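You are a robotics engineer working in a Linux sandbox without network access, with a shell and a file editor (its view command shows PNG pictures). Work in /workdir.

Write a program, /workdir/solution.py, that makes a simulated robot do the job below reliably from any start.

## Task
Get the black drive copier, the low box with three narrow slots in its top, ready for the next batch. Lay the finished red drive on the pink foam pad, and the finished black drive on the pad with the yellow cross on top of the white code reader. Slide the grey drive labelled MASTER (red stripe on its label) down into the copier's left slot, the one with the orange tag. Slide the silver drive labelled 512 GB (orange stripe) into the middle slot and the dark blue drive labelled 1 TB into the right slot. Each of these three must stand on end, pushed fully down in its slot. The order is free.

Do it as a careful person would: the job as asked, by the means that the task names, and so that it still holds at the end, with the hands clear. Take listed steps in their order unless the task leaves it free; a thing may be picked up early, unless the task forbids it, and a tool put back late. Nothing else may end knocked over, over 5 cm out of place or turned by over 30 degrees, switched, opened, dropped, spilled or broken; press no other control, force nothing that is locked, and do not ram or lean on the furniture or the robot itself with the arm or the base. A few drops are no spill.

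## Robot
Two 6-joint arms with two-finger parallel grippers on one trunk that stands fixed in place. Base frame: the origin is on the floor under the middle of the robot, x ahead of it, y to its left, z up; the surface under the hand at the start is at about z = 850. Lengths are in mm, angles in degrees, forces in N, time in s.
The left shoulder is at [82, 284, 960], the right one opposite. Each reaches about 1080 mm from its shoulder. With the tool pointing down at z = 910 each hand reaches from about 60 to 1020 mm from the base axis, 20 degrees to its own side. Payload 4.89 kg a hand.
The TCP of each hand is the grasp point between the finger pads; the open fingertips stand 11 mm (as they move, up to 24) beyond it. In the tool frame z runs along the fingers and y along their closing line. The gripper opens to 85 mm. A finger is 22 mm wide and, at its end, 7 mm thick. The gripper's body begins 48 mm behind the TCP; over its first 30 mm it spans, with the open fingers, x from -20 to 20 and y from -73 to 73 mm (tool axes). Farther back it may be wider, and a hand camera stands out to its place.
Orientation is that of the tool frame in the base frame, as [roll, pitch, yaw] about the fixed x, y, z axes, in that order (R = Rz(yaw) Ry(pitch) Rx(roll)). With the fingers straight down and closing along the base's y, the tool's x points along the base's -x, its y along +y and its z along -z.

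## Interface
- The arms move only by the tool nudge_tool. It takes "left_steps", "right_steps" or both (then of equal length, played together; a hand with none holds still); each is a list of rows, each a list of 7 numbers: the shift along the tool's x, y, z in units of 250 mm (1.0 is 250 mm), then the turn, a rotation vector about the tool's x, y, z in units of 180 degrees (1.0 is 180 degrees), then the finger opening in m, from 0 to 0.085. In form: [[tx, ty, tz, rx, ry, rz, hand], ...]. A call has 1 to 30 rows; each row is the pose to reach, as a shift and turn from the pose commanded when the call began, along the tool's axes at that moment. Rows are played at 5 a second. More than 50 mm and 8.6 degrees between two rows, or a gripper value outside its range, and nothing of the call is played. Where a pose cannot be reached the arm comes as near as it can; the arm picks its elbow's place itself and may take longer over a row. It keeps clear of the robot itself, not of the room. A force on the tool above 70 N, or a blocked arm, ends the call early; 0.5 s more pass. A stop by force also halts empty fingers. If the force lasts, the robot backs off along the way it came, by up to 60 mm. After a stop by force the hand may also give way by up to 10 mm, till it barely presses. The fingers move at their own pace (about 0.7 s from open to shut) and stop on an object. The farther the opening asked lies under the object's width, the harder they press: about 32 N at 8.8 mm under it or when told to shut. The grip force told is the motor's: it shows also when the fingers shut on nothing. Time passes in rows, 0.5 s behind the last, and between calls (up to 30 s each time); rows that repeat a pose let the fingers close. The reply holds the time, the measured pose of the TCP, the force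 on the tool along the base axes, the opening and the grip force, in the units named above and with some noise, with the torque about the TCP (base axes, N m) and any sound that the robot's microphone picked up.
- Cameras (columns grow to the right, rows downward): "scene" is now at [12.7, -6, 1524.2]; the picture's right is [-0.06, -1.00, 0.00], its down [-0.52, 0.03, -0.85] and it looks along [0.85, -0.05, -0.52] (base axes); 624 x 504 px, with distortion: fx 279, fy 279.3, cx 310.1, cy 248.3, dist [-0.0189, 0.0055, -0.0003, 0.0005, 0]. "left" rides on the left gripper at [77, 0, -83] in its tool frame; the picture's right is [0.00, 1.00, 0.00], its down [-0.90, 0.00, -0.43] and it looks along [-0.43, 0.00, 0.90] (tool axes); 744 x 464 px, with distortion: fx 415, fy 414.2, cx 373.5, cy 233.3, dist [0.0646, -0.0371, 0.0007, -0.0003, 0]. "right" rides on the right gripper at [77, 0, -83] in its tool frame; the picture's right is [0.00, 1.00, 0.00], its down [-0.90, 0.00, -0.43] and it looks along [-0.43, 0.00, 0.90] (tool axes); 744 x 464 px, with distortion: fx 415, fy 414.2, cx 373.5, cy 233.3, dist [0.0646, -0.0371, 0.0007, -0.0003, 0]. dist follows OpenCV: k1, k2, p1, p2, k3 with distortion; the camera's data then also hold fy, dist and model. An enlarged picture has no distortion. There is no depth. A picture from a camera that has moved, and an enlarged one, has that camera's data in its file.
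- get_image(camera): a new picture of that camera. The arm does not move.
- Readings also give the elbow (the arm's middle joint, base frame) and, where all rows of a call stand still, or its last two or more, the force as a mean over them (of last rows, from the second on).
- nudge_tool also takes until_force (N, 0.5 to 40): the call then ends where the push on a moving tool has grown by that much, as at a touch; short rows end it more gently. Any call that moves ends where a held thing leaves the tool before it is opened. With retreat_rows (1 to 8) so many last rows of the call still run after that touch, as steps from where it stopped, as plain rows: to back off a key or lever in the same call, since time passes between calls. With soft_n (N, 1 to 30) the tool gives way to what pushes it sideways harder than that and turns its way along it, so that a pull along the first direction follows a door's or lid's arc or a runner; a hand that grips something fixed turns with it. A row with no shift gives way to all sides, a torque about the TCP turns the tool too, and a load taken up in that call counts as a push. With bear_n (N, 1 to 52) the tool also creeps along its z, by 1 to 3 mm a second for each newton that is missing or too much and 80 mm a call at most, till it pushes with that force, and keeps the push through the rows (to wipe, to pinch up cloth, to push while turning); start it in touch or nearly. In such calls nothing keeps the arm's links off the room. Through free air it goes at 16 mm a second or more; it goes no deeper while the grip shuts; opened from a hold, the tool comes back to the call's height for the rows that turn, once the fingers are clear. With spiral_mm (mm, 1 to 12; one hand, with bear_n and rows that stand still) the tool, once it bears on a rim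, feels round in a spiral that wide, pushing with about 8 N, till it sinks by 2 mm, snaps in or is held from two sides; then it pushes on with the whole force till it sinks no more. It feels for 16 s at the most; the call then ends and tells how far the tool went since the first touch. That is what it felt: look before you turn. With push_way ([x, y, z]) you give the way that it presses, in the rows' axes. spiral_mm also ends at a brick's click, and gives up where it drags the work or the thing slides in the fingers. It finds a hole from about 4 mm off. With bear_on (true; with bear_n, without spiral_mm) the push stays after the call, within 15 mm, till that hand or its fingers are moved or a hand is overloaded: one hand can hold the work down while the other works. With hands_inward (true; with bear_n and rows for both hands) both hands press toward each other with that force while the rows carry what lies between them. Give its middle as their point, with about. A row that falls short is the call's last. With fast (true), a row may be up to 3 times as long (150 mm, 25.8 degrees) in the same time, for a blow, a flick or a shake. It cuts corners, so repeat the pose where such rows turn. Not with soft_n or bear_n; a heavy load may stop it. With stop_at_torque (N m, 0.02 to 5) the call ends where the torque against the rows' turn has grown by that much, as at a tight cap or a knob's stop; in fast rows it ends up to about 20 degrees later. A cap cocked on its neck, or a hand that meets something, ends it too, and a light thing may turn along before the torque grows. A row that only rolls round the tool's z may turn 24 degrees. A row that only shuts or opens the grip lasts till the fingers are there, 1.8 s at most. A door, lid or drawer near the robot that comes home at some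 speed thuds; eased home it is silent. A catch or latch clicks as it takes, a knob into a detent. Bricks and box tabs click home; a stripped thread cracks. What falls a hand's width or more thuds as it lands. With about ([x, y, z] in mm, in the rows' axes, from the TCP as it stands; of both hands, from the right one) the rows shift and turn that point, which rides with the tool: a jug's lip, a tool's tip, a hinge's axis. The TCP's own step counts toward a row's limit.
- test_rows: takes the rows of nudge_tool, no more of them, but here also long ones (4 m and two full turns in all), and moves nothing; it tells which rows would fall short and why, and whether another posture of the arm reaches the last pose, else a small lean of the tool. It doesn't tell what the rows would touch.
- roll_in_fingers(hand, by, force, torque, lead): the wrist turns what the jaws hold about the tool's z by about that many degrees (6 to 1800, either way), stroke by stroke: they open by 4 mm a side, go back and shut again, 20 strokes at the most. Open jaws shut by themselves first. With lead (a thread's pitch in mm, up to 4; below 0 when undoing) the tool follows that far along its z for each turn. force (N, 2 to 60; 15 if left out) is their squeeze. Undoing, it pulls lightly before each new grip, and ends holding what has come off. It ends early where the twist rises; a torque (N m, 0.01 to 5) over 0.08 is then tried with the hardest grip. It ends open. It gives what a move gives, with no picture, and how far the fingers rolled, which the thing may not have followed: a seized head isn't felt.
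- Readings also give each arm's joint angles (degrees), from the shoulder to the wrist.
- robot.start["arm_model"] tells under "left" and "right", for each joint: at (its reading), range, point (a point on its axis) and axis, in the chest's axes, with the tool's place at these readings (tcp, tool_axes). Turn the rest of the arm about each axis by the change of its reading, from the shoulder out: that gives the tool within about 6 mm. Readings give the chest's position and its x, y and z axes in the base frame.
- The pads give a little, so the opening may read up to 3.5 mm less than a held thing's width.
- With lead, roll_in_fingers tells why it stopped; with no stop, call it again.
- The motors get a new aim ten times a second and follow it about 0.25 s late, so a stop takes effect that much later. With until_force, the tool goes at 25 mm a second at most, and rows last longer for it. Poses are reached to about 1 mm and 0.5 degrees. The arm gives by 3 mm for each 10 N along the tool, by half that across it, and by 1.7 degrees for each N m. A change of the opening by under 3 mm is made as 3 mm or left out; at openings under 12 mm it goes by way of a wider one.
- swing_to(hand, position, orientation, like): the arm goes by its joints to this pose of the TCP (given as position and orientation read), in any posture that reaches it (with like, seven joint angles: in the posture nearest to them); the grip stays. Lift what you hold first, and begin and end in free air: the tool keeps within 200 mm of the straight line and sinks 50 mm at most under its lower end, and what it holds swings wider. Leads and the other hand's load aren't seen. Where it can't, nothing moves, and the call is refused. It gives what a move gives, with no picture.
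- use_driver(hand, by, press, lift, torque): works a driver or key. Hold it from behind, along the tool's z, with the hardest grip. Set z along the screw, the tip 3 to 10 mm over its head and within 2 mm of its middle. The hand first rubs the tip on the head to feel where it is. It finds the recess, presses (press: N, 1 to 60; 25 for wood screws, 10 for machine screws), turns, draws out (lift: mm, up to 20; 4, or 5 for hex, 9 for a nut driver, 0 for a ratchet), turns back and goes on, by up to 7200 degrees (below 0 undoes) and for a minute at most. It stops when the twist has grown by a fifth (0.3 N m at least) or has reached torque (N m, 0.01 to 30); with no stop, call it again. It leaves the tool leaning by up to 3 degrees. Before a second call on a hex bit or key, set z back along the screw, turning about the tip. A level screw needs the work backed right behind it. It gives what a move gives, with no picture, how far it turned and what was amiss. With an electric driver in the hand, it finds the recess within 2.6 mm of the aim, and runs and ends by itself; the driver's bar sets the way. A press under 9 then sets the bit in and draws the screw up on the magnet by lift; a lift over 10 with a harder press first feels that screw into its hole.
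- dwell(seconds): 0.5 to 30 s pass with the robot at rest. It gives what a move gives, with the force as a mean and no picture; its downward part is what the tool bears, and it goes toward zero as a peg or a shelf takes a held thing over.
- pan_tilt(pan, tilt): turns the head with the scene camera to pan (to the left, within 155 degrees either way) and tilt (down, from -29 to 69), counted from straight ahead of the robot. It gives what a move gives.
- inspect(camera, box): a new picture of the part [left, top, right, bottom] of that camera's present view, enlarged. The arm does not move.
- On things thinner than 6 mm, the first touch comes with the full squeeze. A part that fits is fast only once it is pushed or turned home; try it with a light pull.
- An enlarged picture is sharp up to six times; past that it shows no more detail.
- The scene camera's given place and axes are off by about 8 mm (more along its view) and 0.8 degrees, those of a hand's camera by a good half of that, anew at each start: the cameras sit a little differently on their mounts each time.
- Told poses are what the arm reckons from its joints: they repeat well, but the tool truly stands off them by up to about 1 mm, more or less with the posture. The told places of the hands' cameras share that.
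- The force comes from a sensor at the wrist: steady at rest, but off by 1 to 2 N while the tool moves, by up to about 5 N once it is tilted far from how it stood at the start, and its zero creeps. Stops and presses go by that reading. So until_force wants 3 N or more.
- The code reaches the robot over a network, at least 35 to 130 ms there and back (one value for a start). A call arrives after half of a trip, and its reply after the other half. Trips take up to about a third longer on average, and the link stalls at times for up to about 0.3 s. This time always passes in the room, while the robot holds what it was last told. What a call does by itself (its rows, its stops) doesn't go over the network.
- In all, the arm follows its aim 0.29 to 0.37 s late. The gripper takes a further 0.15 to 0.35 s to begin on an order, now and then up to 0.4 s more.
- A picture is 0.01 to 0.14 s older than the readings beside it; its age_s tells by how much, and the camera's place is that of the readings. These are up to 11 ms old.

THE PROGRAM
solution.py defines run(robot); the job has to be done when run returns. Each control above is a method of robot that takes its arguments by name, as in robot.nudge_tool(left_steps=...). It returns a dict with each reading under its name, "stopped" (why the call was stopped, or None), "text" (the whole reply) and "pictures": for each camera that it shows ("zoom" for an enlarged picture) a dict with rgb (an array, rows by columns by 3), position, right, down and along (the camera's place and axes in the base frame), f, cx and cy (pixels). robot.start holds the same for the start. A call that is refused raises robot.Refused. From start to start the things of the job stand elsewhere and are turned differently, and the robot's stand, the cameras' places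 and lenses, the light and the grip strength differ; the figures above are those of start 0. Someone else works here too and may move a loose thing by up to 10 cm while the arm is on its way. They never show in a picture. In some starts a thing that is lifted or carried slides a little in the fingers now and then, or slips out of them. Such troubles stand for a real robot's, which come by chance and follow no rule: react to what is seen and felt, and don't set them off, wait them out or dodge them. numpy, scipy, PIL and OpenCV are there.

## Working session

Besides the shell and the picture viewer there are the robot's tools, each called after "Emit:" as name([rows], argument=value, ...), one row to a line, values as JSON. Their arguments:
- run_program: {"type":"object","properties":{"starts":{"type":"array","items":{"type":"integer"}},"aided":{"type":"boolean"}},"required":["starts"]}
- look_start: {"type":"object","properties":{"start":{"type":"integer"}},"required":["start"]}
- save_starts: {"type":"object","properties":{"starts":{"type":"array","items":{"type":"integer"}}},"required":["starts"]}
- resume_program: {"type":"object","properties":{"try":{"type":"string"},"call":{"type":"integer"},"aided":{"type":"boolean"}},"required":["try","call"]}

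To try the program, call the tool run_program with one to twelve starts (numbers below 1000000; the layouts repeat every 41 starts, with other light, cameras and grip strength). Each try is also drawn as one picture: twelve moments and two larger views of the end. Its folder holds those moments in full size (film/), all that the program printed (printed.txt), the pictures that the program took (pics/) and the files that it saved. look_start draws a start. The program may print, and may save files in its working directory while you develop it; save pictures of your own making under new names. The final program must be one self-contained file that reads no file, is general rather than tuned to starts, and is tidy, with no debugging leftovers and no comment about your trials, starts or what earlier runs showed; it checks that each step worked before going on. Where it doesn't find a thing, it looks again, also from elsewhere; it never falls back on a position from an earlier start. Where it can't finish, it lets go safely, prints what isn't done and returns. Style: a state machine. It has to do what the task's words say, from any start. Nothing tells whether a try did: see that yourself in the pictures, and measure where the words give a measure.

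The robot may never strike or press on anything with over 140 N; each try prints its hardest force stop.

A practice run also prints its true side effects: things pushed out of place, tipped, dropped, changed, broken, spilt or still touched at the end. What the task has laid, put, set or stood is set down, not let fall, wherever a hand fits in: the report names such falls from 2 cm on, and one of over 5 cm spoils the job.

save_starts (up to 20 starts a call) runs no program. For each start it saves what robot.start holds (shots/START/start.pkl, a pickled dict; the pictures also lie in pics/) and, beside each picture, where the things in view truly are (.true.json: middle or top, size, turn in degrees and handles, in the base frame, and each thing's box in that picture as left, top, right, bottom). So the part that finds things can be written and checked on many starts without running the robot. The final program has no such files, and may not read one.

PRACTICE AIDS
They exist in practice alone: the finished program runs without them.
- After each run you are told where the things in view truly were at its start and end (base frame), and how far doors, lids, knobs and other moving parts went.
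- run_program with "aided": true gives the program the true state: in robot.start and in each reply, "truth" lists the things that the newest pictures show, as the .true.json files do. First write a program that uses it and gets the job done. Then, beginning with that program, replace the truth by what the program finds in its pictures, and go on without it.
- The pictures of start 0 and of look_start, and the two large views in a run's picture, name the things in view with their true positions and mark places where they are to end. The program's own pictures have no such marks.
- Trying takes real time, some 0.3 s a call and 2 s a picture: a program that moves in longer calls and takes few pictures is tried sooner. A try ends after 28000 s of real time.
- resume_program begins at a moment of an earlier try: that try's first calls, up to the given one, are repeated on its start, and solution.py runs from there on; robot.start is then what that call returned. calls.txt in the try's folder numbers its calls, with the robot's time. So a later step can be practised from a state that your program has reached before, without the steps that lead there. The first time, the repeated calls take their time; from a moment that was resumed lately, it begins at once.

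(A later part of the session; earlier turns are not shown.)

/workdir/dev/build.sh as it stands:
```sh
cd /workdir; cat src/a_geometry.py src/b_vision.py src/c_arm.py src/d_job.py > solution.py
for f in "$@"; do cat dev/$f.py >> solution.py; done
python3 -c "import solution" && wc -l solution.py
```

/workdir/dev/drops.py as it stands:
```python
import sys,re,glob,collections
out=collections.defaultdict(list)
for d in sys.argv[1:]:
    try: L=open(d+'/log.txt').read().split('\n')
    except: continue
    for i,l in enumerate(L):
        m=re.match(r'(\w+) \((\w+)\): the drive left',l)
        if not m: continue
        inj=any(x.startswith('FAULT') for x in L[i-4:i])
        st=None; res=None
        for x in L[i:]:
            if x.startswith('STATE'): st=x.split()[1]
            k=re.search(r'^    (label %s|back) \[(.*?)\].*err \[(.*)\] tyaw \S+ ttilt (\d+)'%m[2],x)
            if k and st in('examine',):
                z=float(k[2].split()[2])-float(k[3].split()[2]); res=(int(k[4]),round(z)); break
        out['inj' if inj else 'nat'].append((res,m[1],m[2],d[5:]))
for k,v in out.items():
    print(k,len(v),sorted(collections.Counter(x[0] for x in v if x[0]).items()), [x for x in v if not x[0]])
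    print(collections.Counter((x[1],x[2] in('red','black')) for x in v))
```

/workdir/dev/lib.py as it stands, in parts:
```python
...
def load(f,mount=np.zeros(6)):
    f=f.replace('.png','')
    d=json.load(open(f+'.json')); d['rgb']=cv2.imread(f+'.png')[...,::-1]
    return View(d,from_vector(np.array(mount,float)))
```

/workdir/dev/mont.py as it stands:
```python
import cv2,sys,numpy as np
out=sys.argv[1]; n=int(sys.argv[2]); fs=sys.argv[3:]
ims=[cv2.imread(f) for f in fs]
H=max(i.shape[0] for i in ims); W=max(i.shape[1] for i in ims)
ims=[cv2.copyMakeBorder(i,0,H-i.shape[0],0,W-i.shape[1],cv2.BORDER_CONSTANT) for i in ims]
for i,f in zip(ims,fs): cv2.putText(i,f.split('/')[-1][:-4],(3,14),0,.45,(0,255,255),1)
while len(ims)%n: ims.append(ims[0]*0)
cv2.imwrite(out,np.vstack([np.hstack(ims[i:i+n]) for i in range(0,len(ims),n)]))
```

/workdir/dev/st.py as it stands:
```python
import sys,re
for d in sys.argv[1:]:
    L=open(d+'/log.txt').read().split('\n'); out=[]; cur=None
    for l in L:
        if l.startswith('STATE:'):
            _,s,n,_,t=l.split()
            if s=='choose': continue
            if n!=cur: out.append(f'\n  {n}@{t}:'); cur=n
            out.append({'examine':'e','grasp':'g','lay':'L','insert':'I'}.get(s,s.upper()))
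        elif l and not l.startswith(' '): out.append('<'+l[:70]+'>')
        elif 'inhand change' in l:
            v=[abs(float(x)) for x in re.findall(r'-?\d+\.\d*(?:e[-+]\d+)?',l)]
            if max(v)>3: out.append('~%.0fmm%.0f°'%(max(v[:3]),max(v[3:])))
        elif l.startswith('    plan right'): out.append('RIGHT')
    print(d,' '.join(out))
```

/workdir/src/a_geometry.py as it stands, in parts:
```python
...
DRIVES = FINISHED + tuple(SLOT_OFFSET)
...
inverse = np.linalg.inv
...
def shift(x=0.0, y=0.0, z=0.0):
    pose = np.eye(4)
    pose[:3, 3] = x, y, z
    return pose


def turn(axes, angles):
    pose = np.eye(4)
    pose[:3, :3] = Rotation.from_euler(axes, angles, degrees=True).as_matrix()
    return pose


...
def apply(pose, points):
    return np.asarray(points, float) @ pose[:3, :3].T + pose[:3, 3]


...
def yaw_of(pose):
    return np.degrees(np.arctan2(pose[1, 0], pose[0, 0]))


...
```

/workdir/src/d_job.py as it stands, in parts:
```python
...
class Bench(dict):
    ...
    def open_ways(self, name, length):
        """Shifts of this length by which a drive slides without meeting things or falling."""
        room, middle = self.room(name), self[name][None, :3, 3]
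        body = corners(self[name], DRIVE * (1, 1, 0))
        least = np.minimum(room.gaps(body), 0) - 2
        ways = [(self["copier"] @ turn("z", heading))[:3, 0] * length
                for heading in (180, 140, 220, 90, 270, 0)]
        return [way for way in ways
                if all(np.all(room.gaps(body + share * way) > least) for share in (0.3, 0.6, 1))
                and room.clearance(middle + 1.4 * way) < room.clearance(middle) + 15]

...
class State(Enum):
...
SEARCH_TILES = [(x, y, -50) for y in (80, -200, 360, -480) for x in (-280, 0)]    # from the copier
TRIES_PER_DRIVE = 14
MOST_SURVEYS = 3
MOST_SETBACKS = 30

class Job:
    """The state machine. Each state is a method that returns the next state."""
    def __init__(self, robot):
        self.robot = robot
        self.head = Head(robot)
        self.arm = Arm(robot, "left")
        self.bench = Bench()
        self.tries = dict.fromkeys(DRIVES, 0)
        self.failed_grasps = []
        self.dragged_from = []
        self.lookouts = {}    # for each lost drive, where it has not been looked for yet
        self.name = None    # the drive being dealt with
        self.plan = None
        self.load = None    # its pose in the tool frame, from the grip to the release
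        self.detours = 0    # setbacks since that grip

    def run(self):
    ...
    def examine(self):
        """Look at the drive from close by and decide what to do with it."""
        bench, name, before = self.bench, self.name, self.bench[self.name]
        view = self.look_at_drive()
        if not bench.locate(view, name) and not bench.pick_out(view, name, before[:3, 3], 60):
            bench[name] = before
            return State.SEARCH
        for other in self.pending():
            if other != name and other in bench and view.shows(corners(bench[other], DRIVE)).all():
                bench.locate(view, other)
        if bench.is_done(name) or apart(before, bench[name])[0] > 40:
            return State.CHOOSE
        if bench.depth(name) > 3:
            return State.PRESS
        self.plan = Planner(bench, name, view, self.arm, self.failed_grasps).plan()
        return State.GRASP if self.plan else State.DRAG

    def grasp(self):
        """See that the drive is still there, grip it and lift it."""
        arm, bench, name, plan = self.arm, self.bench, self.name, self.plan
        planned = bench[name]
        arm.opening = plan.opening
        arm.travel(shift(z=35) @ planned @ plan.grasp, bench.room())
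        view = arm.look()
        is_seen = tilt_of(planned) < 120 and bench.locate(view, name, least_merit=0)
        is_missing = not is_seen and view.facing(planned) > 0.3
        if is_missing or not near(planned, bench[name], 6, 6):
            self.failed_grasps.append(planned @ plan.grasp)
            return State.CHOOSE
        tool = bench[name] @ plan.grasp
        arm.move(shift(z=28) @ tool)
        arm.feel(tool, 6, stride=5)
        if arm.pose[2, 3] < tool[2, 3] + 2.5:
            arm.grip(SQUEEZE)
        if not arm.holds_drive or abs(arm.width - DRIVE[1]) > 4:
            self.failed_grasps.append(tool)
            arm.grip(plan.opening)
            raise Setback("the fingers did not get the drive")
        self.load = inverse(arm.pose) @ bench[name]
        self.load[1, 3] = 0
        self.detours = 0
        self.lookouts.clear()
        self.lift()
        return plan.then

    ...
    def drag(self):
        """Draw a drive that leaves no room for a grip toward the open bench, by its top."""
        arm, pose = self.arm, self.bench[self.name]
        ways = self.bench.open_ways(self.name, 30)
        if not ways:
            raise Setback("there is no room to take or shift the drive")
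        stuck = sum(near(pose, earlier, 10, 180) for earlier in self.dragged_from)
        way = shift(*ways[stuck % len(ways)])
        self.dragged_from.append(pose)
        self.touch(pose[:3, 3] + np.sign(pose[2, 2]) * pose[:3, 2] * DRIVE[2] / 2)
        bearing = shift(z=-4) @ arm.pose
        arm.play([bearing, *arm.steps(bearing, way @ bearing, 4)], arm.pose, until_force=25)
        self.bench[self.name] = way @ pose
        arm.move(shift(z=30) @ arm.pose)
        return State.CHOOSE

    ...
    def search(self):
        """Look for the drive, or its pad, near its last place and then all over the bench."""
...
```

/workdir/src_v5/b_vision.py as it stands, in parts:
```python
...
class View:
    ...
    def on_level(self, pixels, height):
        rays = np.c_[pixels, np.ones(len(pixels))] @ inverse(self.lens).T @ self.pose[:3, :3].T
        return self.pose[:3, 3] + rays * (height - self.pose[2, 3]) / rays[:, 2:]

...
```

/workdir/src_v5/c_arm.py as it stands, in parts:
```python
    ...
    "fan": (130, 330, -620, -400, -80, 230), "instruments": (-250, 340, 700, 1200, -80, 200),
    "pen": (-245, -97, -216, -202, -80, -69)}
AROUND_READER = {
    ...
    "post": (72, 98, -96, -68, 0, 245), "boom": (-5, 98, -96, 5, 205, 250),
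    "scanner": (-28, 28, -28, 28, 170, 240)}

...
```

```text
truly, at the start (base frame, mm): solid-state drive middle [782.0, 154.0, 935.0], turned -84.0 degrees; antistatic foam pad middle [598.0, 30.0, 863.0]; solid-state drive middle [793.0, 45.0, 935.0], turned -84.0 degrees; code reader pad top [649.0, -276.0, 912.0], turned -84.0 degrees; solid-state drive middle [523.0, 377.0, 855.0], turned -153.0 degrees; drive copier source slot top [771.0, 263.0, 890.0], turned -84.0 degrees; solid-state drive middle [576.0, 254.0, 855.0], turned 5.0 degrees; solid-state drive middle [546.0, 136.0, 855.0], turned -52.0 degrees; desiccator door middle [752.0, 576.0, 1114.0], turned to 0.0 degrees (shut 0.0, open 105.0); solvent dispenser middle [673.0, 384.0, 894.0], turned -84.0 degrees; desiccator nitrogen valve middle [734.0, 442.0, 900.0], turned to -0.0 degrees (shut 0.0, open 90.0); desiccator power switch middle [759.0, 548.0, 896.0], turned to 7.0 degrees (shut -7.0, open 7.0); pen middle [634.0, -72.0, 855.0], turned 2.0 degrees; antistatic brush middle [677.0, 541.0, 857.0], turned -81.0 degrees; cleanroom wiper middle [555.0, 518.0, 853.0], its own corners [[493.0, 562.0, 851.0], [492.0, 557.0, 851.0], [497.0, 555.0, 852.0], [504.0, 560.0, 854.0]], 30% lying open; code reader scan button middle [577.0, -316.0, 886.0], slid to -0.0 (shut 0.0, open 2.0)
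truly, at the end (base frame, mm): solid-state drive middle [600.0, 30.0, 880.0], turned 8.0 degrees; antistatic foam pad middle [598.0, 30.0, 863.0]; solid-state drive middle [654.0, -276.0, 917.0], turned -85.0 degrees; code reader pad top [649.0, -276.0, 912.0], turned -84.0 degrees; solid-state drive middle [771.0, 263.0, 940.0], turned 169.0 degrees; drive copier source slot top [771.0, 263.0, 890.0], turned -84.0 degrees; solid-state drive middle [781.0, 154.0, 940.0], turned 8.0 degrees; drive copier middle slot top [782.0, 154.0, 890.0], turned -84.0 degrees; solid-state drive middle [791.0, 43.0, 940.0], turned -174.0 degrees; cleanroom wiper middle [555.0, 518.0, 853.0], its own corners [[493.0, 562.0, 851.0], [492.0, 557.0, 851.0], [497.0, 555.0, 852.0], [504.0, 560.0, 854.0]], 30% lying open; code reader scan button middle [577.0, -316.0, 886.0], slid to -0.0 (shut 0.0, open 2.0); desiccator door middle [752.0, 576.0, 1114.0], turned to 0.0 degrees (shut 0.0, open 105.0); memory card middle [507.0, 629.0, 852.0], turned -74.0 degrees; flash drive middle [563.0, 624.0, 855.0], turned -92.0 degrees; solvent dispenser middle [673.0, 384.0, 894.0], turned -84.0 degrees
truly, parts that move: desiccator door turns from 0 (shut) to 105 (open) degrees: 0 at the start, 0 to 0 on the way, 0 at the end; desiccator nitrogen valve turns from 0 (shut) to 90 (open) degrees: -0 at the start, -0 to -0 on the way, -0 at the end; desiccator power switch turns from -7 (shut) to 7 (open) degrees: 7 at the start, 7 to 7 on the way, 7 at the end; code reader scan button slides from 0 (shut) to 2 (open) mm: -0 at the start, -0 to -0 on the way, -0 at the end; drive copier power switch turns from -7 (shut) to 7 (open) degrees: 7 at the start, 7 to 7 on the way, 7 at the end; drive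 copier stop button slides from 0 (shut) to 2 (open) mm: -0 at the start, -0 to -0 on the way, -0 at the end; drive copier start button slides from 0 (shut) to 2 (open) mm: -0 at the start, -0 to -0 on the way, -0 at the end; drive copier mode dial turns from -60 (shut) to 60 (open) degrees: -60 at the start, -60 to -60 on the way, -60 at the end
All five drives are in place.

start 2061: the program ran to its end; ended at 517 s after 276 calls; force stops 0; side effects: none; picture: runs/024_start2061/film.png
truly, at the start (base frame, mm): solid-state drive middle [855.0, 44.0, 935.0], turned -96.0 degrees; antistatic foam pad middle [651.0, -40.0, 863.0]; solid-state drive middle [844.0, -65.0, 935.0], turned -96.0 degrees; code reader pad top [638.0, -350.0, 912.0], turned -96.0 degrees; solid-state drive middle [644.0, 330.0, 855.0], turned -164.0 degrees; solid-state drive middle [641.0, 200.0, 855.0], turned -59.0 degrees; solid-state drive middle [611.0, 65.0, 855.0], turned -173.0 degrees; pen middle [664.0, -147.0, 855.0], turned -10.0 degrees; code reader scan button middle [559.0, -374.0, 886.0], slid to -0.0 (shut 0.0, open 2.0); drive copier power switch middle [743.0, -90.0, 885.0], turned to 7.0 degrees (shut -7.0, open 7.0); solvent dispenser middle [796.0, 292.0, 894.0], turned -96.0 degrees; cleanroom wiper middle [707.0, 446.0, 853.0], its own corners [[656.0, 503.0, 851.0], [654.0, 497.0, 851.0], [658.0, 495.0, 852.0], [665.0, 498.0, 854.0]], 30% lying open; drive copier stop button middle [752.0, -18.0, 896.0], slid to -0.0 (shut 0.0, open 2.0); drive copier mode dial middle [755.0, 88.0, 891.0], turned to -60.0 degrees (shut -60.0, open 60.0); drive copier start button middle [757.0, 23.0, 896.0], slid to -0.0 (shut 0.0, open 2.0); desiccator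 nitrogen valve middle [867.0, 336.0, 900.0], turned to -0.0 degrees (shut 0.0, open 90.0)
truly, at the end (base frame, mm): solid-state drive middle [650.0, -40.0, 880.0], turned -3.0 degrees; antistatic foam pad middle [650.0, -40.0, 863.0]; solid-state drive middle [637.0, -348.0, 917.0], turned -5.0 degrees; code reader pad top [638.0, -350.0, 912.0], turned -96.0 degrees; solid-state drive middle [868.0, 156.0, 940.0], turned -33.0 degrees; drive copier source slot top [867.0, 154.0, 890.0], turned -96.0 degrees; solid-state drive middle [854.0, 45.0, 940.0], turned 174.0 degrees; drive copier middle slot top [855.0, 44.0, 890.0], turned -96.0 degrees; solid-state drive middle [844.0, -65.0, 940.0], turned 176.0 degrees; code reader scan button middle [559.0, -374.0, 886.0], slid to -0.0 (shut 0.0, open 2.0)
truly, parts that move: code reader scan button slides from 0 (shut) to 2 (open) mm: -0 at the start, -0 to -0 on the way, -0 at the end; drive copier power switch turns from -7 (shut) to 7 (open) degrees: 7 at the start, 7 to 7 on the way, 7 at the end; drive copier stop button slides from 0 (shut) to 2 (open) mm: -0 at the start, -0 to -0 on the way, -0 at the end; drive copier mode dial turns from -60 (shut) to 60 (open) degrees: -60 at the start, -60 to -60 on the way, -60 at the end; drive copier start button slides from 0 (shut) to 2 (open) mm: -0 at the start, -0 to -0 on the way, -0 at the end; desiccator nitrogen valve turns from 0 (shut) to 90 (open) degrees: -0 at the start, -0 to -0 on the way, -0 at the end; test bench cards drawer slides from 0 (shut) to 380 (open) mm: 0 at the start, 0 to 0 on the way, 0 at the end; desiccator power switch turns from -7 (shut) to 7 (open) degrees: 7 at the start, 7 to 7 on the way, 7 at the end
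LAY (red): the drive left the fingers
LAY (red): the drive left the fingers
LAY (red): the drive left the fingers
LAY (silver): the drive left the fingers
GRASP (silver): the drive left the fingers
INSERT (silver): the drive left the fingers
INSERT (master): the drive left the fingers
All five drives are in place.

start 2062: the program ran to its end; ended at 395 s after 216 calls; force stops 0; side effects: none; picture: runs/024_start2062/film.png
truly, at the start (base frame, mm): solid-state drive middle [823.0, 116.0, 935.0], turned -88.0 degrees; antistatic foam pad middle [633.0, 3.0, 863.0]; solid-state drive middle [828.0, 6.0, 935.0], turned -88.0 degrees; code reader pad top [666.0, -306.0, 912.0], turned -88.0 degrees; solid-state drive middle [629.0, 349.0, 855.0], turned -61.0 degrees; solid-state drive middle [623.0, 227.0, 855.0], turned 1.0 degrees; solid-state drive middle [608.0, 114.0, 855.0], turned 14.0 degrees; code reader scan button middle [592.0, -342.0, 886.0], slid to -0.0 (shut 0.0, open 2.0); pen middle [662.0, -101.0, 855.0], turned -2.0 degrees; drive copier power switch middle [731.0, -34.0, 885.0], turned to 7.0 degrees (shut -7.0, open 7.0); drive copier mode dial middle [718.0, 144.0, 891.0], turned to -60.0 degrees (shut -60.0, open 60.0); solvent dispenser middle [728.0, 352.0, 894.0], turned -88.0 degrees; drive copier stop button middle [730.0, 39.0, 896.0], slid to -0.0 (shut 0.0, open 2.0); drive copier start button middle [728.0, 80.0, 896.0], slid to -0.0 (shut 0.0, open 2.0); cleanroom wiper middle [617.0, 492.0, 853.0], its own corners [[559.0, 540.0, 851.0], [557.0, 534.0, 851.0], [562.0, 533.0, 852.0], [569.0, 537.0, 854.0]], 30% lying open; desiccator nitrogen valve middle [792.0, 406.0, 900.0], turned to -0.0 degrees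 (shut 0.0, open 90.0)
truly, at the end (base frame, mm): solid-state drive middle [632.0, 3.0, 880.0], turned 5.0 degrees; antistatic foam pad middle [633.0, 2.0, 863.0]; solid-state drive middle [669.0, -307.0, 917.0], turned 2.0 degrees; code reader pad top [666.0, -306.0, 912.0], turned -88.0 degrees; solid-state drive middle [818.0, 226.0, 940.0], turned 3.0 degrees; drive copier source slot top [818.0, 226.0, 890.0], turned -88.0 degrees; solid-state drive middle [823.0, 115.0, 940.0], turned 7.0 degrees; drive copier middle slot top [823.0, 116.0, 890.0], turned -88.0 degrees; solid-state drive middle [827.0, 5.0, 940.0], turned -178.0 degrees; code reader scan button middle [592.0, -342.0, 886.0], slid to -0.0 (shut 0.0, open 2.0); cleanroom wiper middle [617.0, 492.0, 853.0], its own corners [[559.0, 540.0, 851.0], [557.0, 534.0, 851.0], [562.0, 533.0, 852.0], [569.0, 537.0, 854.0]], 30% lying open; memory card middle [576.0, 606.0, 852.0], turned -78.0 degrees
truly, parts that move: code reader scan button slides from 0 (shut) to 2 (open) mm: -0 at the start, -0 to -0 on the way, -0 at the end; drive copier power switch turns from -7 (shut) to 7 (open) degrees: 7 at the start, 7 to 7 on the way, 7 at the end; drive copier mode dial turns from -60 (shut) to 60 (open) degrees: -60 at the start, -60 to -60 on the way, -60 at the end; drive copier stop button slides from 0 (shut) to 2 (open) mm: -0 at the start, -0 to -0 on the way, -0 at the end; drive copier start button slides from 0 (shut) to 2 (open) mm: -0 at the start, -0 to -0 on the way, -0 at the end; desiccator nitrogen valve turns from 0 (shut) to 90 (open) degrees: -0 at the start, -0 to -0 on the way, -0 at the end; desiccator power switch turns from -7 (shut) to 7 (open) degrees: 7 at the start, 7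 to 7 on the way, 7 at the end; test bench cards drawer slides from 0 (shut) to 380 (open) mm: 0 at the start, 0 to 0 on the way, 0 at the end
GRASP (black): the drive left the fingers
LAY (blue): the drive left the fingers
All five drives are in place.

start 2063: the program ran to its end; ended at 305 s after 187 calls; force stops 0; side effects: none; picture: runs/024_start2063/film.png
truly, at the start (base frame, mm): solid-state drive middle [813.0, -1.0, 935.0], turned -94.0 degrees; antistatic foam pad middle [612.0, -93.0, 863.0]; solid-state drive middle [806.0, -111.0, 935.0], turned -94.0 degrees; code reader pad top [611.0, -403.0, 912.0], turned -94.0 degrees; solid-state drive middle [575.0, 247.0, 855.0], turned -163.0 degrees; solid-state drive middle [652.0, 113.0, 855.0], turned -15.0 degrees; solid-state drive middle [550.0, 10.0, 855.0], turned 82.0 degrees; pen middle [630.0, -199.0, 855.0], turned -8.0 degrees; drive copier power switch middle [706.0, -140.0, 885.0], turned to 7.0 degrees (shut -7.0, open 7.0); drive copier stop button middle [713.0, -67.0, 896.0], slid to -0.0 (shut 0.0, open 2.0); code reader scan button middle [533.0, -430.0, 886.0], slid to -0.0 (shut 0.0, open 2.0); drive copier start button middle [716.0, -26.0, 896.0], slid to -0.0 (shut 0.0, open 2.0); solvent dispenser middle [745.0, 244.0, 894.0], turned -94.0 degrees; cleanroom wiper middle [651.0, 396.0, 853.0], its own corners [[598.0, 450.0, 851.0], [595.0, 444.0, 851.0], [600.0, 442.0, 852.0], [607.0, 446.0, 854.0]], 30% lying open; desiccator door middle [855.0, 421.0, 1114.0], turned to 0.0 degrees (shut 0.0, open 105.0); drive copier mode dial middle [712.0, 39.0, 891.0], turned to -60.0 degrees (shut -60.0, open 60.0)
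truly, at the end (base frame, mm): solid-state drive middle [611.0, -92.0, 880.0], turned -2.0 degrees; antistatic foam pad middle [612.0, -93.0, 863.0]; solid-state drive middle [611.0, -399.0, 917.0], turned -94.0 degrees; code reader pad top [611.0, -403.0, 912.0], turned -94.0 degrees; solid-state drive middle [820.0, 109.0, 940.0], turned 149.0 degrees; drive copier source slot top [821.0, 109.0, 890.0], turned -94.0 degrees; solid-state drive middle [813.0, -1.0, 940.0], turned -4.0 degrees; drive copier middle slot top [813.0, -1.0, 890.0], turned -94.0 degrees; solid-state drive middle [804.0, -110.0, 940.0], turned 176.0 degrees; code reader scan button middle [533.0, -430.0, 886.0], slid to -0.0 (shut 0.0, open 2.0); memory card middle [622.0, 513.0, 852.0], turned -84.0 degrees; cleanroom wiper middle [651.0, 396.0, 853.0], its own corners [[598.0, 450.0, 851.0], [595.0, 444.0, 851.0], [600.0, 442.0, 852.0], [607.0, 446.0, 854.0]], 30% lying open
truly, parts that move: drive copier power switch turns from -7 (shut) to 7 (open) degrees: 7 at the start, 7 to 7 on the way, 7 at the end; drive copier stop button slides from 0 (shut) to 2 (open) mm: -0 at the start, -0 to -0 on the way, -0 at the end; code reader scan button slides from 0 (shut) to 2 (open) mm: -0 at the start, -0 to -0 on the way, -0 at the end; drive copier start button slides from 0 (shut) to 2 (open) mm: -0 at the start, -0 to -0 on the way, -0 at the end; desiccator door turns from 0 (shut) to 105 (open) degrees: 0 at the start, 0 to 0 on the way, 0 at the end; drive copier mode dial turns from -60 (shut) to 60 (open) degrees: -60 at the start, -60 to -60 on the way, -60 at the end; desiccator nitrogen valve turns from 0 (shut) to 90 (open) degrees: -0 at the start, -0 to -0 on the way, -0 at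 the end; test bench cards drawer slides from 0 (shut) to 380 (open) mm: 0 at the start, 0 to 0 on the way, 0 at the end
All five drives are in place.

start 2064: the program ran to its end; ended at 425 s after 251 calls; force stops 0; side effects: none; picture: runs/024_start2064/film.png
truly, at the start (base frame, mm): solid-state drive middle [783.0, 213.0, 935.0], turned -84.0 degrees; antistatic foam pad middle [601.0, 87.0, 863.0]; solid-state drive middle [795.0, 104.0, 935.0], turned -84.0 degrees; code reader pad top [655.0, -219.0, 912.0], turned -84.0 degrees; solid-state drive middle [571.0, 465.0, 855.0], turned 14.0 degrees; solid-state drive middle [576.0, 311.0, 855.0], turned 5.0 degrees; solid-state drive middle [575.0, 191.0, 855.0], turned -112.0 degrees; cleanroom wiper middle [553.0, 575.0, 853.0], its own corners [[491.0, 619.0, 851.0], [490.0, 613.0, 851.0], [495.0, 612.0, 852.0], [502.0, 617.0, 854.0]], 30% lying open; solvent dispenser middle [672.0, 442.0, 894.0], turned -84.0 degrees; pen middle [637.0, -14.0, 855.0], turned 2.0 degrees; desiccator nitrogen valve middle [733.0, 501.0, 900.0], turned to -0.0 degrees (shut 0.0, open 90.0); desiccator door middle [750.0, 635.0, 1114.0], turned to 0.0 degrees (shut 0.0, open 105.0); code reader scan button middle [583.0, -259.0, 886.0], slid to -0.0 (shut 0.0, open 2.0); memory card middle [505.0, 685.0, 852.0], turned -74.0 degrees; antistatic brush middle [675.0, 600.0, 857.0], turned -81.0 degrees; flash drive middle [561.0, 681.0, 855.0], turned -92.0 degrees
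truly, at the end (base frame, mm): solid-state drive middle [601.0, 88.0, 880.0], turned 9.0 degrees; antistatic foam pad middle [601.0, 87.0, 863.0]; solid-state drive middle [653.0, -217.0, 917.0], turned -175.0 degrees; code reader pad top [655.0, -219.0, 912.0], turned -84.0 degrees; solid-state drive middle [772.0, 323.0, 940.0], turned 6.0 degrees; drive copier source slot top [771.0, 322.0, 890.0], turned -84.0 degrees; solid-state drive middle [783.0, 213.0, 940.0], turned 7.0 degrees; drive copier middle slot top [783.0, 213.0, 890.0], turned -84.0 degrees; solid-state drive middle [795.0, 104.0, 940.0], turned 7.0 degrees; cleanroom wiper middle [553.0, 575.0, 853.0], its own corners [[491.0, 619.0, 851.0], [490.0, 613.0, 851.0], [495.0, 612.0, 852.0], [502.0, 617.0, 854.0]], 30% lying open; desiccator door middle [750.0, 635.0, 1114.0], turned to 0.0 degrees (shut 0.0, open 105.0); code reader scan button middle [583.0, -259.0, 886.0], slid to -0.0 (shut 0.0, open 2.0); solvent dispenser middle [672.0, 442.0, 894.0], turned -84.0 degrees; memory card middle [505.0, 685.0, 852.0], turned -74.0 degrees; flash drive middle [561.0, 681.0, 855.0], turned -92.0 degrees
truly, parts that move: desiccator nitrogen valve turns from 0 (shut) to 90 (open) degrees: -0 at the start, -0 to -0 on the way, -0 at the end; desiccator door turns from 0 (shut) to 105 (open) degrees: 0 at the start, 0 to 0 on the way, 0 at the end; code reader scan button slides from 0 (shut) to 2 (open) mm: -0 at the start, -0 to -0 on the way, -0 at the end; drive copier power switch turns from -7 (shut) to 7 (open) degrees: 7 at the start, 7 to 7 on the way, 7 at the end; drive copier stop button slides from 0 (shut) to 2 (open) mm: -0 at the start, -0 to -0 on the way, -0 at the end; drive copier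 start button slides from 0 (shut) to 2 (open) mm: -0 at the start, -0 to -0 on the way, -0 at the end; drive copier mode dial turns from -60 (shut) to 60 (open) degrees: -60 at the start, -60 to -60 on the way, -60 at the end; desiccator power switch turns from -7 (shut) to 7 (open) degrees: 7 at the start, 7 to 7 on the way, 7 at the end
LAY (silver): the drive left the fingers
INSERT (blue): the drive left the fingers
INSERT (blue): the drive left the fingers
All five drives are in place.

start 2065: the program ran to its end; ended at 317 s after 201 calls; force stops 0; side effects: none; picture: runs/024_start2065/film.png
truly, at the start (base frame, mm): solid-state drive middle [844.0, 202.0, 935.0], turned -84.0 degrees; antistatic foam pad middle [660.0, 78.0, 863.0]; solid-state drive middle [855.0, 92.0, 935.0], turned -84.0 degrees; code reader pad top [710.0, -229.0, 912.0], turned -84.0 degrees; solid-state drive middle [631.0, 434.0, 855.0], turned -15.0 degrees; solid-state drive middle [601.0, 302.0, 855.0], turned -169.0 degrees; solid-state drive middle [600.0, 180.0, 855.0], turned 130.0 degrees; solvent dispenser middle [736.0, 432.0, 894.0], turned -84.0 degrees; drive copier mode dial middle [737.0, 224.0, 891.0], turned to -60.0 degrees (shut -60.0, open 60.0); desiccator door middle [816.0, 624.0, 1114.0], turned to 0.0 degrees (shut 0.0, open 105.0); desiccator nitrogen valve middle [797.0, 490.0, 900.0], turned to -0.0 degrees (shut 0.0, open 90.0); cleanroom wiper middle [618.0, 566.0, 853.0], its own corners [[557.0, 611.0, 851.0], [556.0, 605.0, 851.0], [561.0, 604.0, 852.0], [567.0, 608.0, 854.0]], 30% lying open; drive copier start button middle [752.0, 161.0, 896.0], slid to -0.0 (shut 0.0, open 2.0); code reader scan button middle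 [638.0, -268.0, 886.0], slid to -0.0 (shut 0.0, open 2.0); pen middle [695.0, -24.0, 855.0], turned 2.0 degrees; drive copier stop button middle [756.0, 120.0, 896.0], slid to -0.0 (shut 0.0, open 2.0)
truly, at the end (base frame, mm): solid-state drive middle [659.0, 78.0, 880.0], turned 8.0 degrees; antistatic foam pad middle [660.0, 77.0, 863.0]; solid-state drive middle [709.0, -227.0, 917.0], turned 6.0 degrees; code reader pad top [710.0, -229.0, 912.0], turned -84.0 degrees; solid-state drive middle [833.0, 311.0, 940.0], turned 5.0 degrees; drive copier source slot top [833.0, 311.0, 890.0], turned -84.0 degrees; solid-state drive middle [844.0, 201.0, 940.0], turned 5.0 degrees; drive copier middle slot top [844.0, 202.0, 890.0], turned -84.0 degrees; solid-state drive middle [855.0, 92.0, 940.0], turned 5.0 degrees; cleanroom wiper middle [618.0, 566.0, 853.0], its own corners [[557.0, 611.0, 851.0], [556.0, 605.0, 851.0], [561.0, 604.0, 852.0], [567.0, 608.0, 854.0]], 30% lying open
truly, parts that move: drive copier mode dial turns from -60 (shut) to 60 (open) degrees: -60 at the start, -60 to -60 on the way, -60 at the end; desiccator door turns from 0 (shut) to 105 (open) degrees: 0 at the start, 0 to 0 on the way, 0 at the end; desiccator nitrogen valve turns from 0 (shut) to 90 (open) degrees: -0 at the start, -0 to -0 on the way, -0 at the end; drive copier start button slides from 0 (shut) to 2 (open) mm: -0 at the start, -0 to -0 on the way, -0 at the end; code reader scan button slides from 0 (shut) to 2 (open) mm: -0 at the start, -0 to -0 on the way, -0 at the end; drive copier stop button slides from 0 (shut) to 2 (open) mm: -0 at the start, -0 to -0 on the way, -0 at the end; drive copier power switch turns from -7 (shut) to 7 (open) degrees: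 7 at the start, 7 to 7 on the way, 7 at the end; desiccator power switch turns from -7 (shut) to 7 (open) degrees: 7 at the start, 7 to 7 on the way, 7 at the end
LAY (master): the drive left the fingers
All five drives are in place.
```

```bash
cd /workdir && for d in runs/023_* runs/024_*; do g=$(grep -o "g\(69\|70\)\.[0-9]/[0-9.]*" $d/log.txt | sed -n 3p | cut -d/ -f2); n=$(grep -c "drive left the fingers" $d/log.txt); echo "$g:$n"; done | sort -n | tr '\n' ' '; echo; python3 dev/st.py runs/024_start2059 runs/024_start2061 runs/024_start2062 runs/024_start2064 | sed 's/ ([a-z]*): the drive left the fingers> RECOVER/!>/g' | cut -c1-200; python3 dev/drops.py runs/024_* | cut -c1-300
```

```text
21.2:0 22.6:7 23.5:3 25.4:2 25.5:0 25.6:1 25.8:2 26.9:0 27.0:0 27.2:0 27.8:0 27.9:2 31.5:0 32.3:3 33.7:0 34.3:7 34.6:0 35.0:0 36.7:0 38.0:1 38.9:0 39.6:0 41.3:3 44.1:0 
runs/024_start2059 
  None@0: SURVEY 
  red@31.6: e g L <LAY!> SEARCH e g <GRASP!> SEARCH e g L 
  black@141.4: e g L <LAY!> SEARCH e g L 
  silver@212.9: e g I <INSERT!> SEARCH e g L e g I PRESS 
  blue@313.9: e DRAG e g L <LAY!> SEARCH e g L e g I ~4mm0° PRESS 
  master@439.8: e g L e g I <INSERT!> SEARCH e g ~10mm2° L <LAY!> SEARCH e g L e g I PRESS CHECK <All five drives are in place.>
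runs/024_start2061 
  None@0: SURVEY 
  red@30.6: e g L <LAY!> SEARCH e g L <LAY!> SEARCH e g L <LAY!> SEARCH e g L ~4mm0° 
  black@181.5: e g L 
  silver@213.0: e g L <LAY!> SEARCH e g L e g <GRASP!> SEARCH e g I <INSERT!> SEARCH e g I PRESS 
  blue@386.7: e g L e g I PRESS 
  master@447.2: e g L e g I <INSERT!> SEARCH e PRESS CHECK <All five drives are in place.>
runs/024_start2062 
  None@0: SURVEY 
  red@31.9: e g L ~4mm0° 
  black@66.1: e g <GRASP!> SEARCH e g L 
  silver@135.0: e g L e g I PRESS 
  blue@209.1: e g L <LAY!> SEARCH e g L e g I PRESS 
  master@319.9: e g L e g I PRESS CHECK <All five drives are in place.>
runs/024_start2064 
  None@0: SURVEY 
  red@28.3: e g L 
  black@60.7: e g e g L 
  silver@99.6: e g L <LAY!> SEARCH e g I PRESS 
  blue@184.1: e g L e g I <INSERT!> SEARCH e g L e g I <INSERT!> SEARCH e g L e g I PRESS 
  master@351.6: e g L e g I PRESS CHECK <All five drives are in place.>
nat 20 [((0, 855), 12), ((0, 935), 6), ((35, 883), 1), ((88, 946), 1)] []
Counter({('INSERT', False): 6, ('LAY', False): 6, ('LAY', True): 5, ('GRASP', True): 2, ('GRASP', False): 1})
```

```bash
cd /workdir && cat dev/lib.py | head -30; cat dev/pics.py; sed -n 257,520p runs/022_start1036/log.txt | grep -E "STATE: (drag|grasp)|plan|until|get_image" | tail -42 | cut -c1-150 | head -30
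```

```text
import sys,os,json,pickle,time,glob
exec(''.join(open('/workdir/src/'+f).read() for f in('a_geometry.py','b_vision.py','c_arm.py','d_job.py')))
np.set_printoptions(precision=2,suppress=True,linewidth=200)
def load(f,mount=np.zeros(6)):
    f=f.replace('.png','')
    d=json.load(open(f+'.json')); d['rgb']=cv2.imread(f+'.png')[...,::-1]
    return View(d,from_vector(np.array(mount,float)))
import sys,re,glob,os
def picmap(d):
    """call number -> picture file"""
    calls=[int(m.group(1)) for l in open(d+'/log.txt') if (m:=re.match(r' #(\d+) (get_image|inspect)',l))]
    fs=[f[:-4] for f in sorted(glob.glob(d+'/pics/*.png')) if not os.path.basename(f).startswith('000')]
    return dict(zip(calls,fs))
if __name__=='__main__':
    m=picmap(sys.argv[1]); print(' '.join(m[int(k)]+'.png' for k in sys.argv[2:]))
STATE: drag black t 343.5
 #149 t350.5 l n12 [670.3, -199.4, 883.2] [179.9, -0.1, 90.0] F[0.4, 0.6, 0.9] g0.0/16.8 {'until_force': 5} stopped in row 10 (left hand): touch
 #150 t353.2 l n10 [642.7, -195.3, 883.1] [179.6, 0.0, 90.0] F[4.5, 0.5, 6.3] g0.0/19.3 {'until_force': 25} 
 #153 get_image {'camera': 'left'}
STATE: drag black t 358.5
 #155 t365.1 l n12 [663.7, -191.6, 884.9] [180.0, 40.2, 134.9] F[1.3, 0.0, 2.3] g0.0/17.2 {'until_force': 5} stopped in row 10 (left hand): touch
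 #156 t367.8 l n10 [667.0, -162.1, 884.6] [-179.9, 40.6, 134.8] F[1.3, -3.0, 8.3] g0.0/17.2 {'until_force': 25} 
 #159 get_image {'camera': 'left'}
    plan [ 0.   0.  11.6 -0.   0.   0. ] 81 copier [-330.  -200.   -75.2] yaw 180.0 tilt 0.0 cpu 0.9
STATE: grasp black t 372.4
 #161 get_image {'camera': 'left'}
 #163 t382.9 l n7 [672.3, -166.4, 871.1] [-179.5, -0.1, 10.5] F[0.9, 0.3, 1.1] g81.6/0.9 {'until_force': 6} stopped in row 7 (left hand): touch
 #167 get_image {'camera': 'left'}
    plan [  0.    0.   11.6  -0.   -0.  180. ] 81 copier [-330.  -200.   -75.2] yaw 180.0 tilt 0.0 cpu 1.0
STATE: grasp black t 390.9
 #169 get_image {'camera': 'left'}
 #171 t396.9 l n7 [672.0, -165.5, 869.9] [179.5, -0.2, -169.4] F[-0.2, 1.1, 5.3] g82.5/3.0 {'until_force': 6} 
 #176 get_image {'camera': 'left'}
    plan [15.   0.  11.6 -0.   0.   0. ] 81 copier [-330.  -200.   -75.2] yaw 180.0 tilt 0.0 cpu 0.8
STATE: grasp black t 401.6
 #178 get_image {'camera': 'left'}
 #180 t412.4 l n7 [686.4, -163.0, 871.1] [-179.9, -0.1, 10.2] F[0.2, 0.3, 2.9] g81.6/1.3 {'until_force': 6} stopped in row 7 (left hand): touch
 #184 get_image {'camera': 'left'}
    plan [ 15.   -0.   11.6  -0.   -0.  180. ] 81 copier [-330.  -200.   -75.2] yaw 180.0 tilt 0.0 cpu 0.8
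STATE: grasp black t 420.8
 #186 get_image {'camera': 'left'}
 #188 t426.6 l n7 [686.7, -162.6, 870.5] [179.5, -0.1, -169.3] F[-0.5, 2.0, 5.3] g82.5/2.8 {'until_force': 6} 
 #193 get_image {'camera': 'left'}
    plan [ 0.   0.  11.6 -0.   0.   0. ] 81 copier [-330.   120.   -75.2] yaw 180.0 tilt 0.0 cpu 0.5
STATE: grasp silver t 432.9
```

```bash
cd /workdir && python3 dev/mont.py /tmp/m.png 2 $(python3 dev/pics.py runs/022_start1036 129 153 159 167)
```

```text
(no output)
```

View /tmp/m.png

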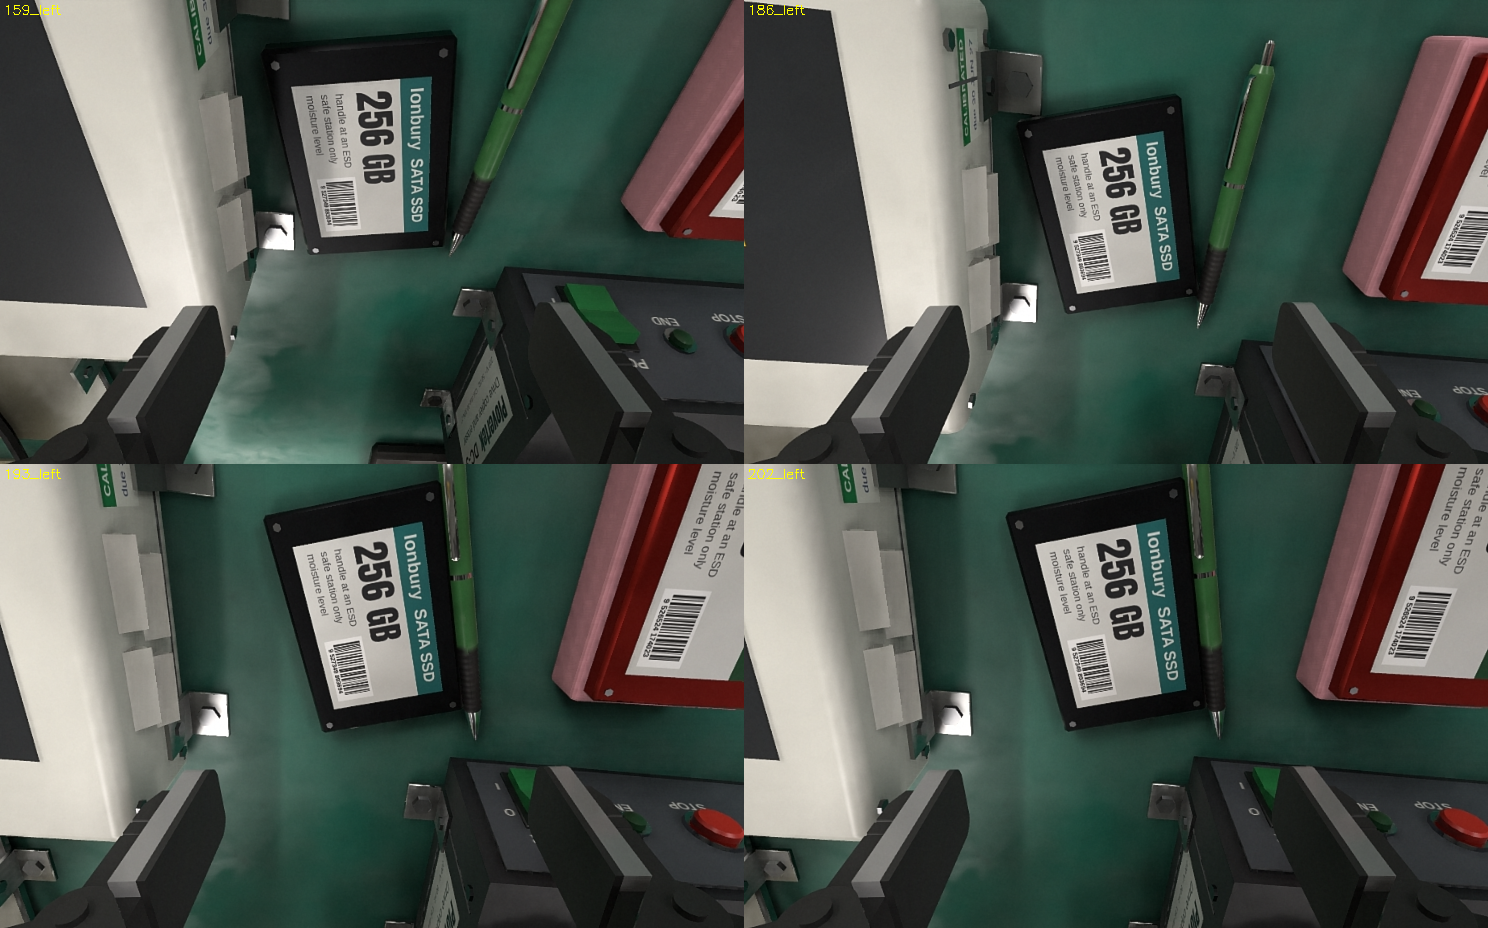

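```bash
cd /workdir && grep -m1 "adjust" runs/022_start1036/log.txt | cut -c1-80; python3 - <<'E'
exec(open('/workdir/dev/lib.py').read())
import re
L=open('runs/022_start1036/log.txt').read()
m=eval(re.search(r'adjust (\[.*?\])',L)[1])
R=shift(644.1,-350.3,912)@turn('z',-5.6); C=shift(855.1,44.4,930)@turn('z',-6.1)
v=load('runs/022_start1036/pics/186_left',m)
px=np.array([(1042,55),(1041,113),(997,110),(1037,284),(1036,321),(1003,320)],float)-(744,0)
print(apply(inverse(R),v.on_level(px,852)))
px=np.array([(1197,366),(1198,396),(1228,365)],float)-(744,0)
print(apply(inverse(C),v.on_level(px,852)))
E
```

```text
    adjust [-1.87, 1.26, 2.32, -0.16, 0.5, 0.46] secs 0.4 {'silver': 'err [ 0.2 
[[-57.89 119.51 -60.  ]
 [-34.76 119.5  -60.  ]
 [-34.27 100.74 -60.  ]
 [ 52.62 118.89 -60.  ]
 [ 76.58 118.65 -60.  ]
 [ 77.4  100.8  -60.  ]]
[[ -68.31 -201.57  -78.  ]
 [ -44.65 -196.45  -78.  ]
 [ -70.68 -183.57  -78.  ]]
```

```bash
cd /workdir && python3 - <<'E'
def sub(p,pairs):
    s=open(p).read()
    for a,b in pairs:
        assert s.count(a)==1,a
        s=s.replace(a,b)
    open(p,'w').write(s)
sub('src/c_arm.py',[
('''    "pen": (-245, -97, -216, -202, -80, -69)}''','''    "pen": (-245, -97, -216, -202, -80, -69), "brackets": (-70, -44, -202, 202, -80, -73)}'''),
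('''    "scanner": (-28, 28, -28, 28, 170, 240)}''','''    "scanner": (-28, 28, -28, 28, 170, 240), "front brackets": (-59, -34, -120, 120, -62, -54),
    "rear brackets": (52, 78, -120, 120, -62, -54)}'''),
])
sub('src/d_job.py',[
('''        ways = [(self["copier"] @ turn("z", heading))[:3, 0] * length
''','''        askew = (yaw_of(inverse(self["copier"]) @ self[name]) + 45) % 90 - 45
        ways = [(self["copier"] @ turn("z", askew + heading))[:3, 0] * length
'''),
('''TRIES_PER_DRIVE = 14
MOST_SURVEYS = 3
MOST_SETBACKS = 30''','''TRIES_PER_DRIVE = 24
MOST_MISSES = 2
MOST_SURVEYS = 3
MOST_SETBACKS = 50'''),
('''        self.failed_grasps = []
''','''        self.misses = dict.fromkeys(DRIVES, 0)    # blocked grips since the drive last moved
        self.failed_grasps = []
'''),
('''        return State.GRASP if self.plan else State.DRAG''','''        return State.GRASP if self.plan and self.misses[name] < MOST_MISSES else State.DRAG'''),
('''            self.failed_grasps.append(tool)
''','''            self.failed_grasps.append(tool)
            self.misses[name] += 1
'''),
('''        self.detours = 0
        self.lookouts.clear()''','''        self.detours = self.misses[name] = 0
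        self.lookouts.clear()'''),
('''        ways = self.bench.open_ways(self.name, 30)
''','''        self.misses[self.name] = 0
        ways = self.bench.open_ways(self.name, 30)
'''),
])
E
sh dev/build.sh; awk 'length>100{print FILENAME":"FNR": "length}' src/*.py; cat dev/fault3.py; timeout 500 python3 dev/t_mock.py 1 2>&1 | tail -2
```

```text
1492 solution.py


# ======== development fault injection: let go at a random point of each long carry
_carry, _play = Job.carry, Arm.play
_armed = []
def _carry2(s, goal, up):
    final = s.plan.anchor != 'copier' or s.plan.then is State.INSERT
    if final and s.name not in _done: _armed.append(s.name)
    try: return _carry(s, goal, up)
    finally: _armed.clear()
def _play2(s, poses, origin, **o):
    if not _armed or len(poses) < 8: return _play(s, poses, origin, **o)
    _done.add(_armed[0]); n = len(poses); k = int(_rng.uniform(0.2, 0.97) * n)
    print('FAULT', _armed[0], k, 'of', n)
    rows = [(to_vector(inverse(origin) @ p) / np.repeat([250, 180], 3)).tolist() + [(s.opening if i < k - 2 else 76) / 1000] for i, p in enumerate(poses[:k + 2])]
    s.reply = s.robot.nudge_tool(left_steps=rows)
    s.reply = s.robot.nudge_tool(left_steps=[[0, 0, 0, 0, 0, 0, 0.058]])
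    if not s.holds_drive: raise Setback('the drive left the fingers')
    raise Setback('regripped')
Job.carry, Arm.play = _carry2, _play2
_run = run
def run(robot):
    global _rng, _done
    _rng = np.random.default_rng(round(robot.start['pictures']['scene']['f'] * 10)); _done = set()
    _run(robot)
All five drives are in place.
== 1 ok [] [] t 239 calls 120 pics 65 minclear 11.0 cpu 34
```

```bash
cd /workdir && sed -e 's/uniform(0.2, 0.97)/uniform(0.3, 0.8)/' dev/fault3.py > dev/fault4.py && cat >> dev/fault4.py <<'E'
_pending = Job.pending
Job.pending = lambda s: [n for n in _pending(s) if n == 'black']
E
sh dev/build.sh tail fault4
```

```text
1587 solution.py
```

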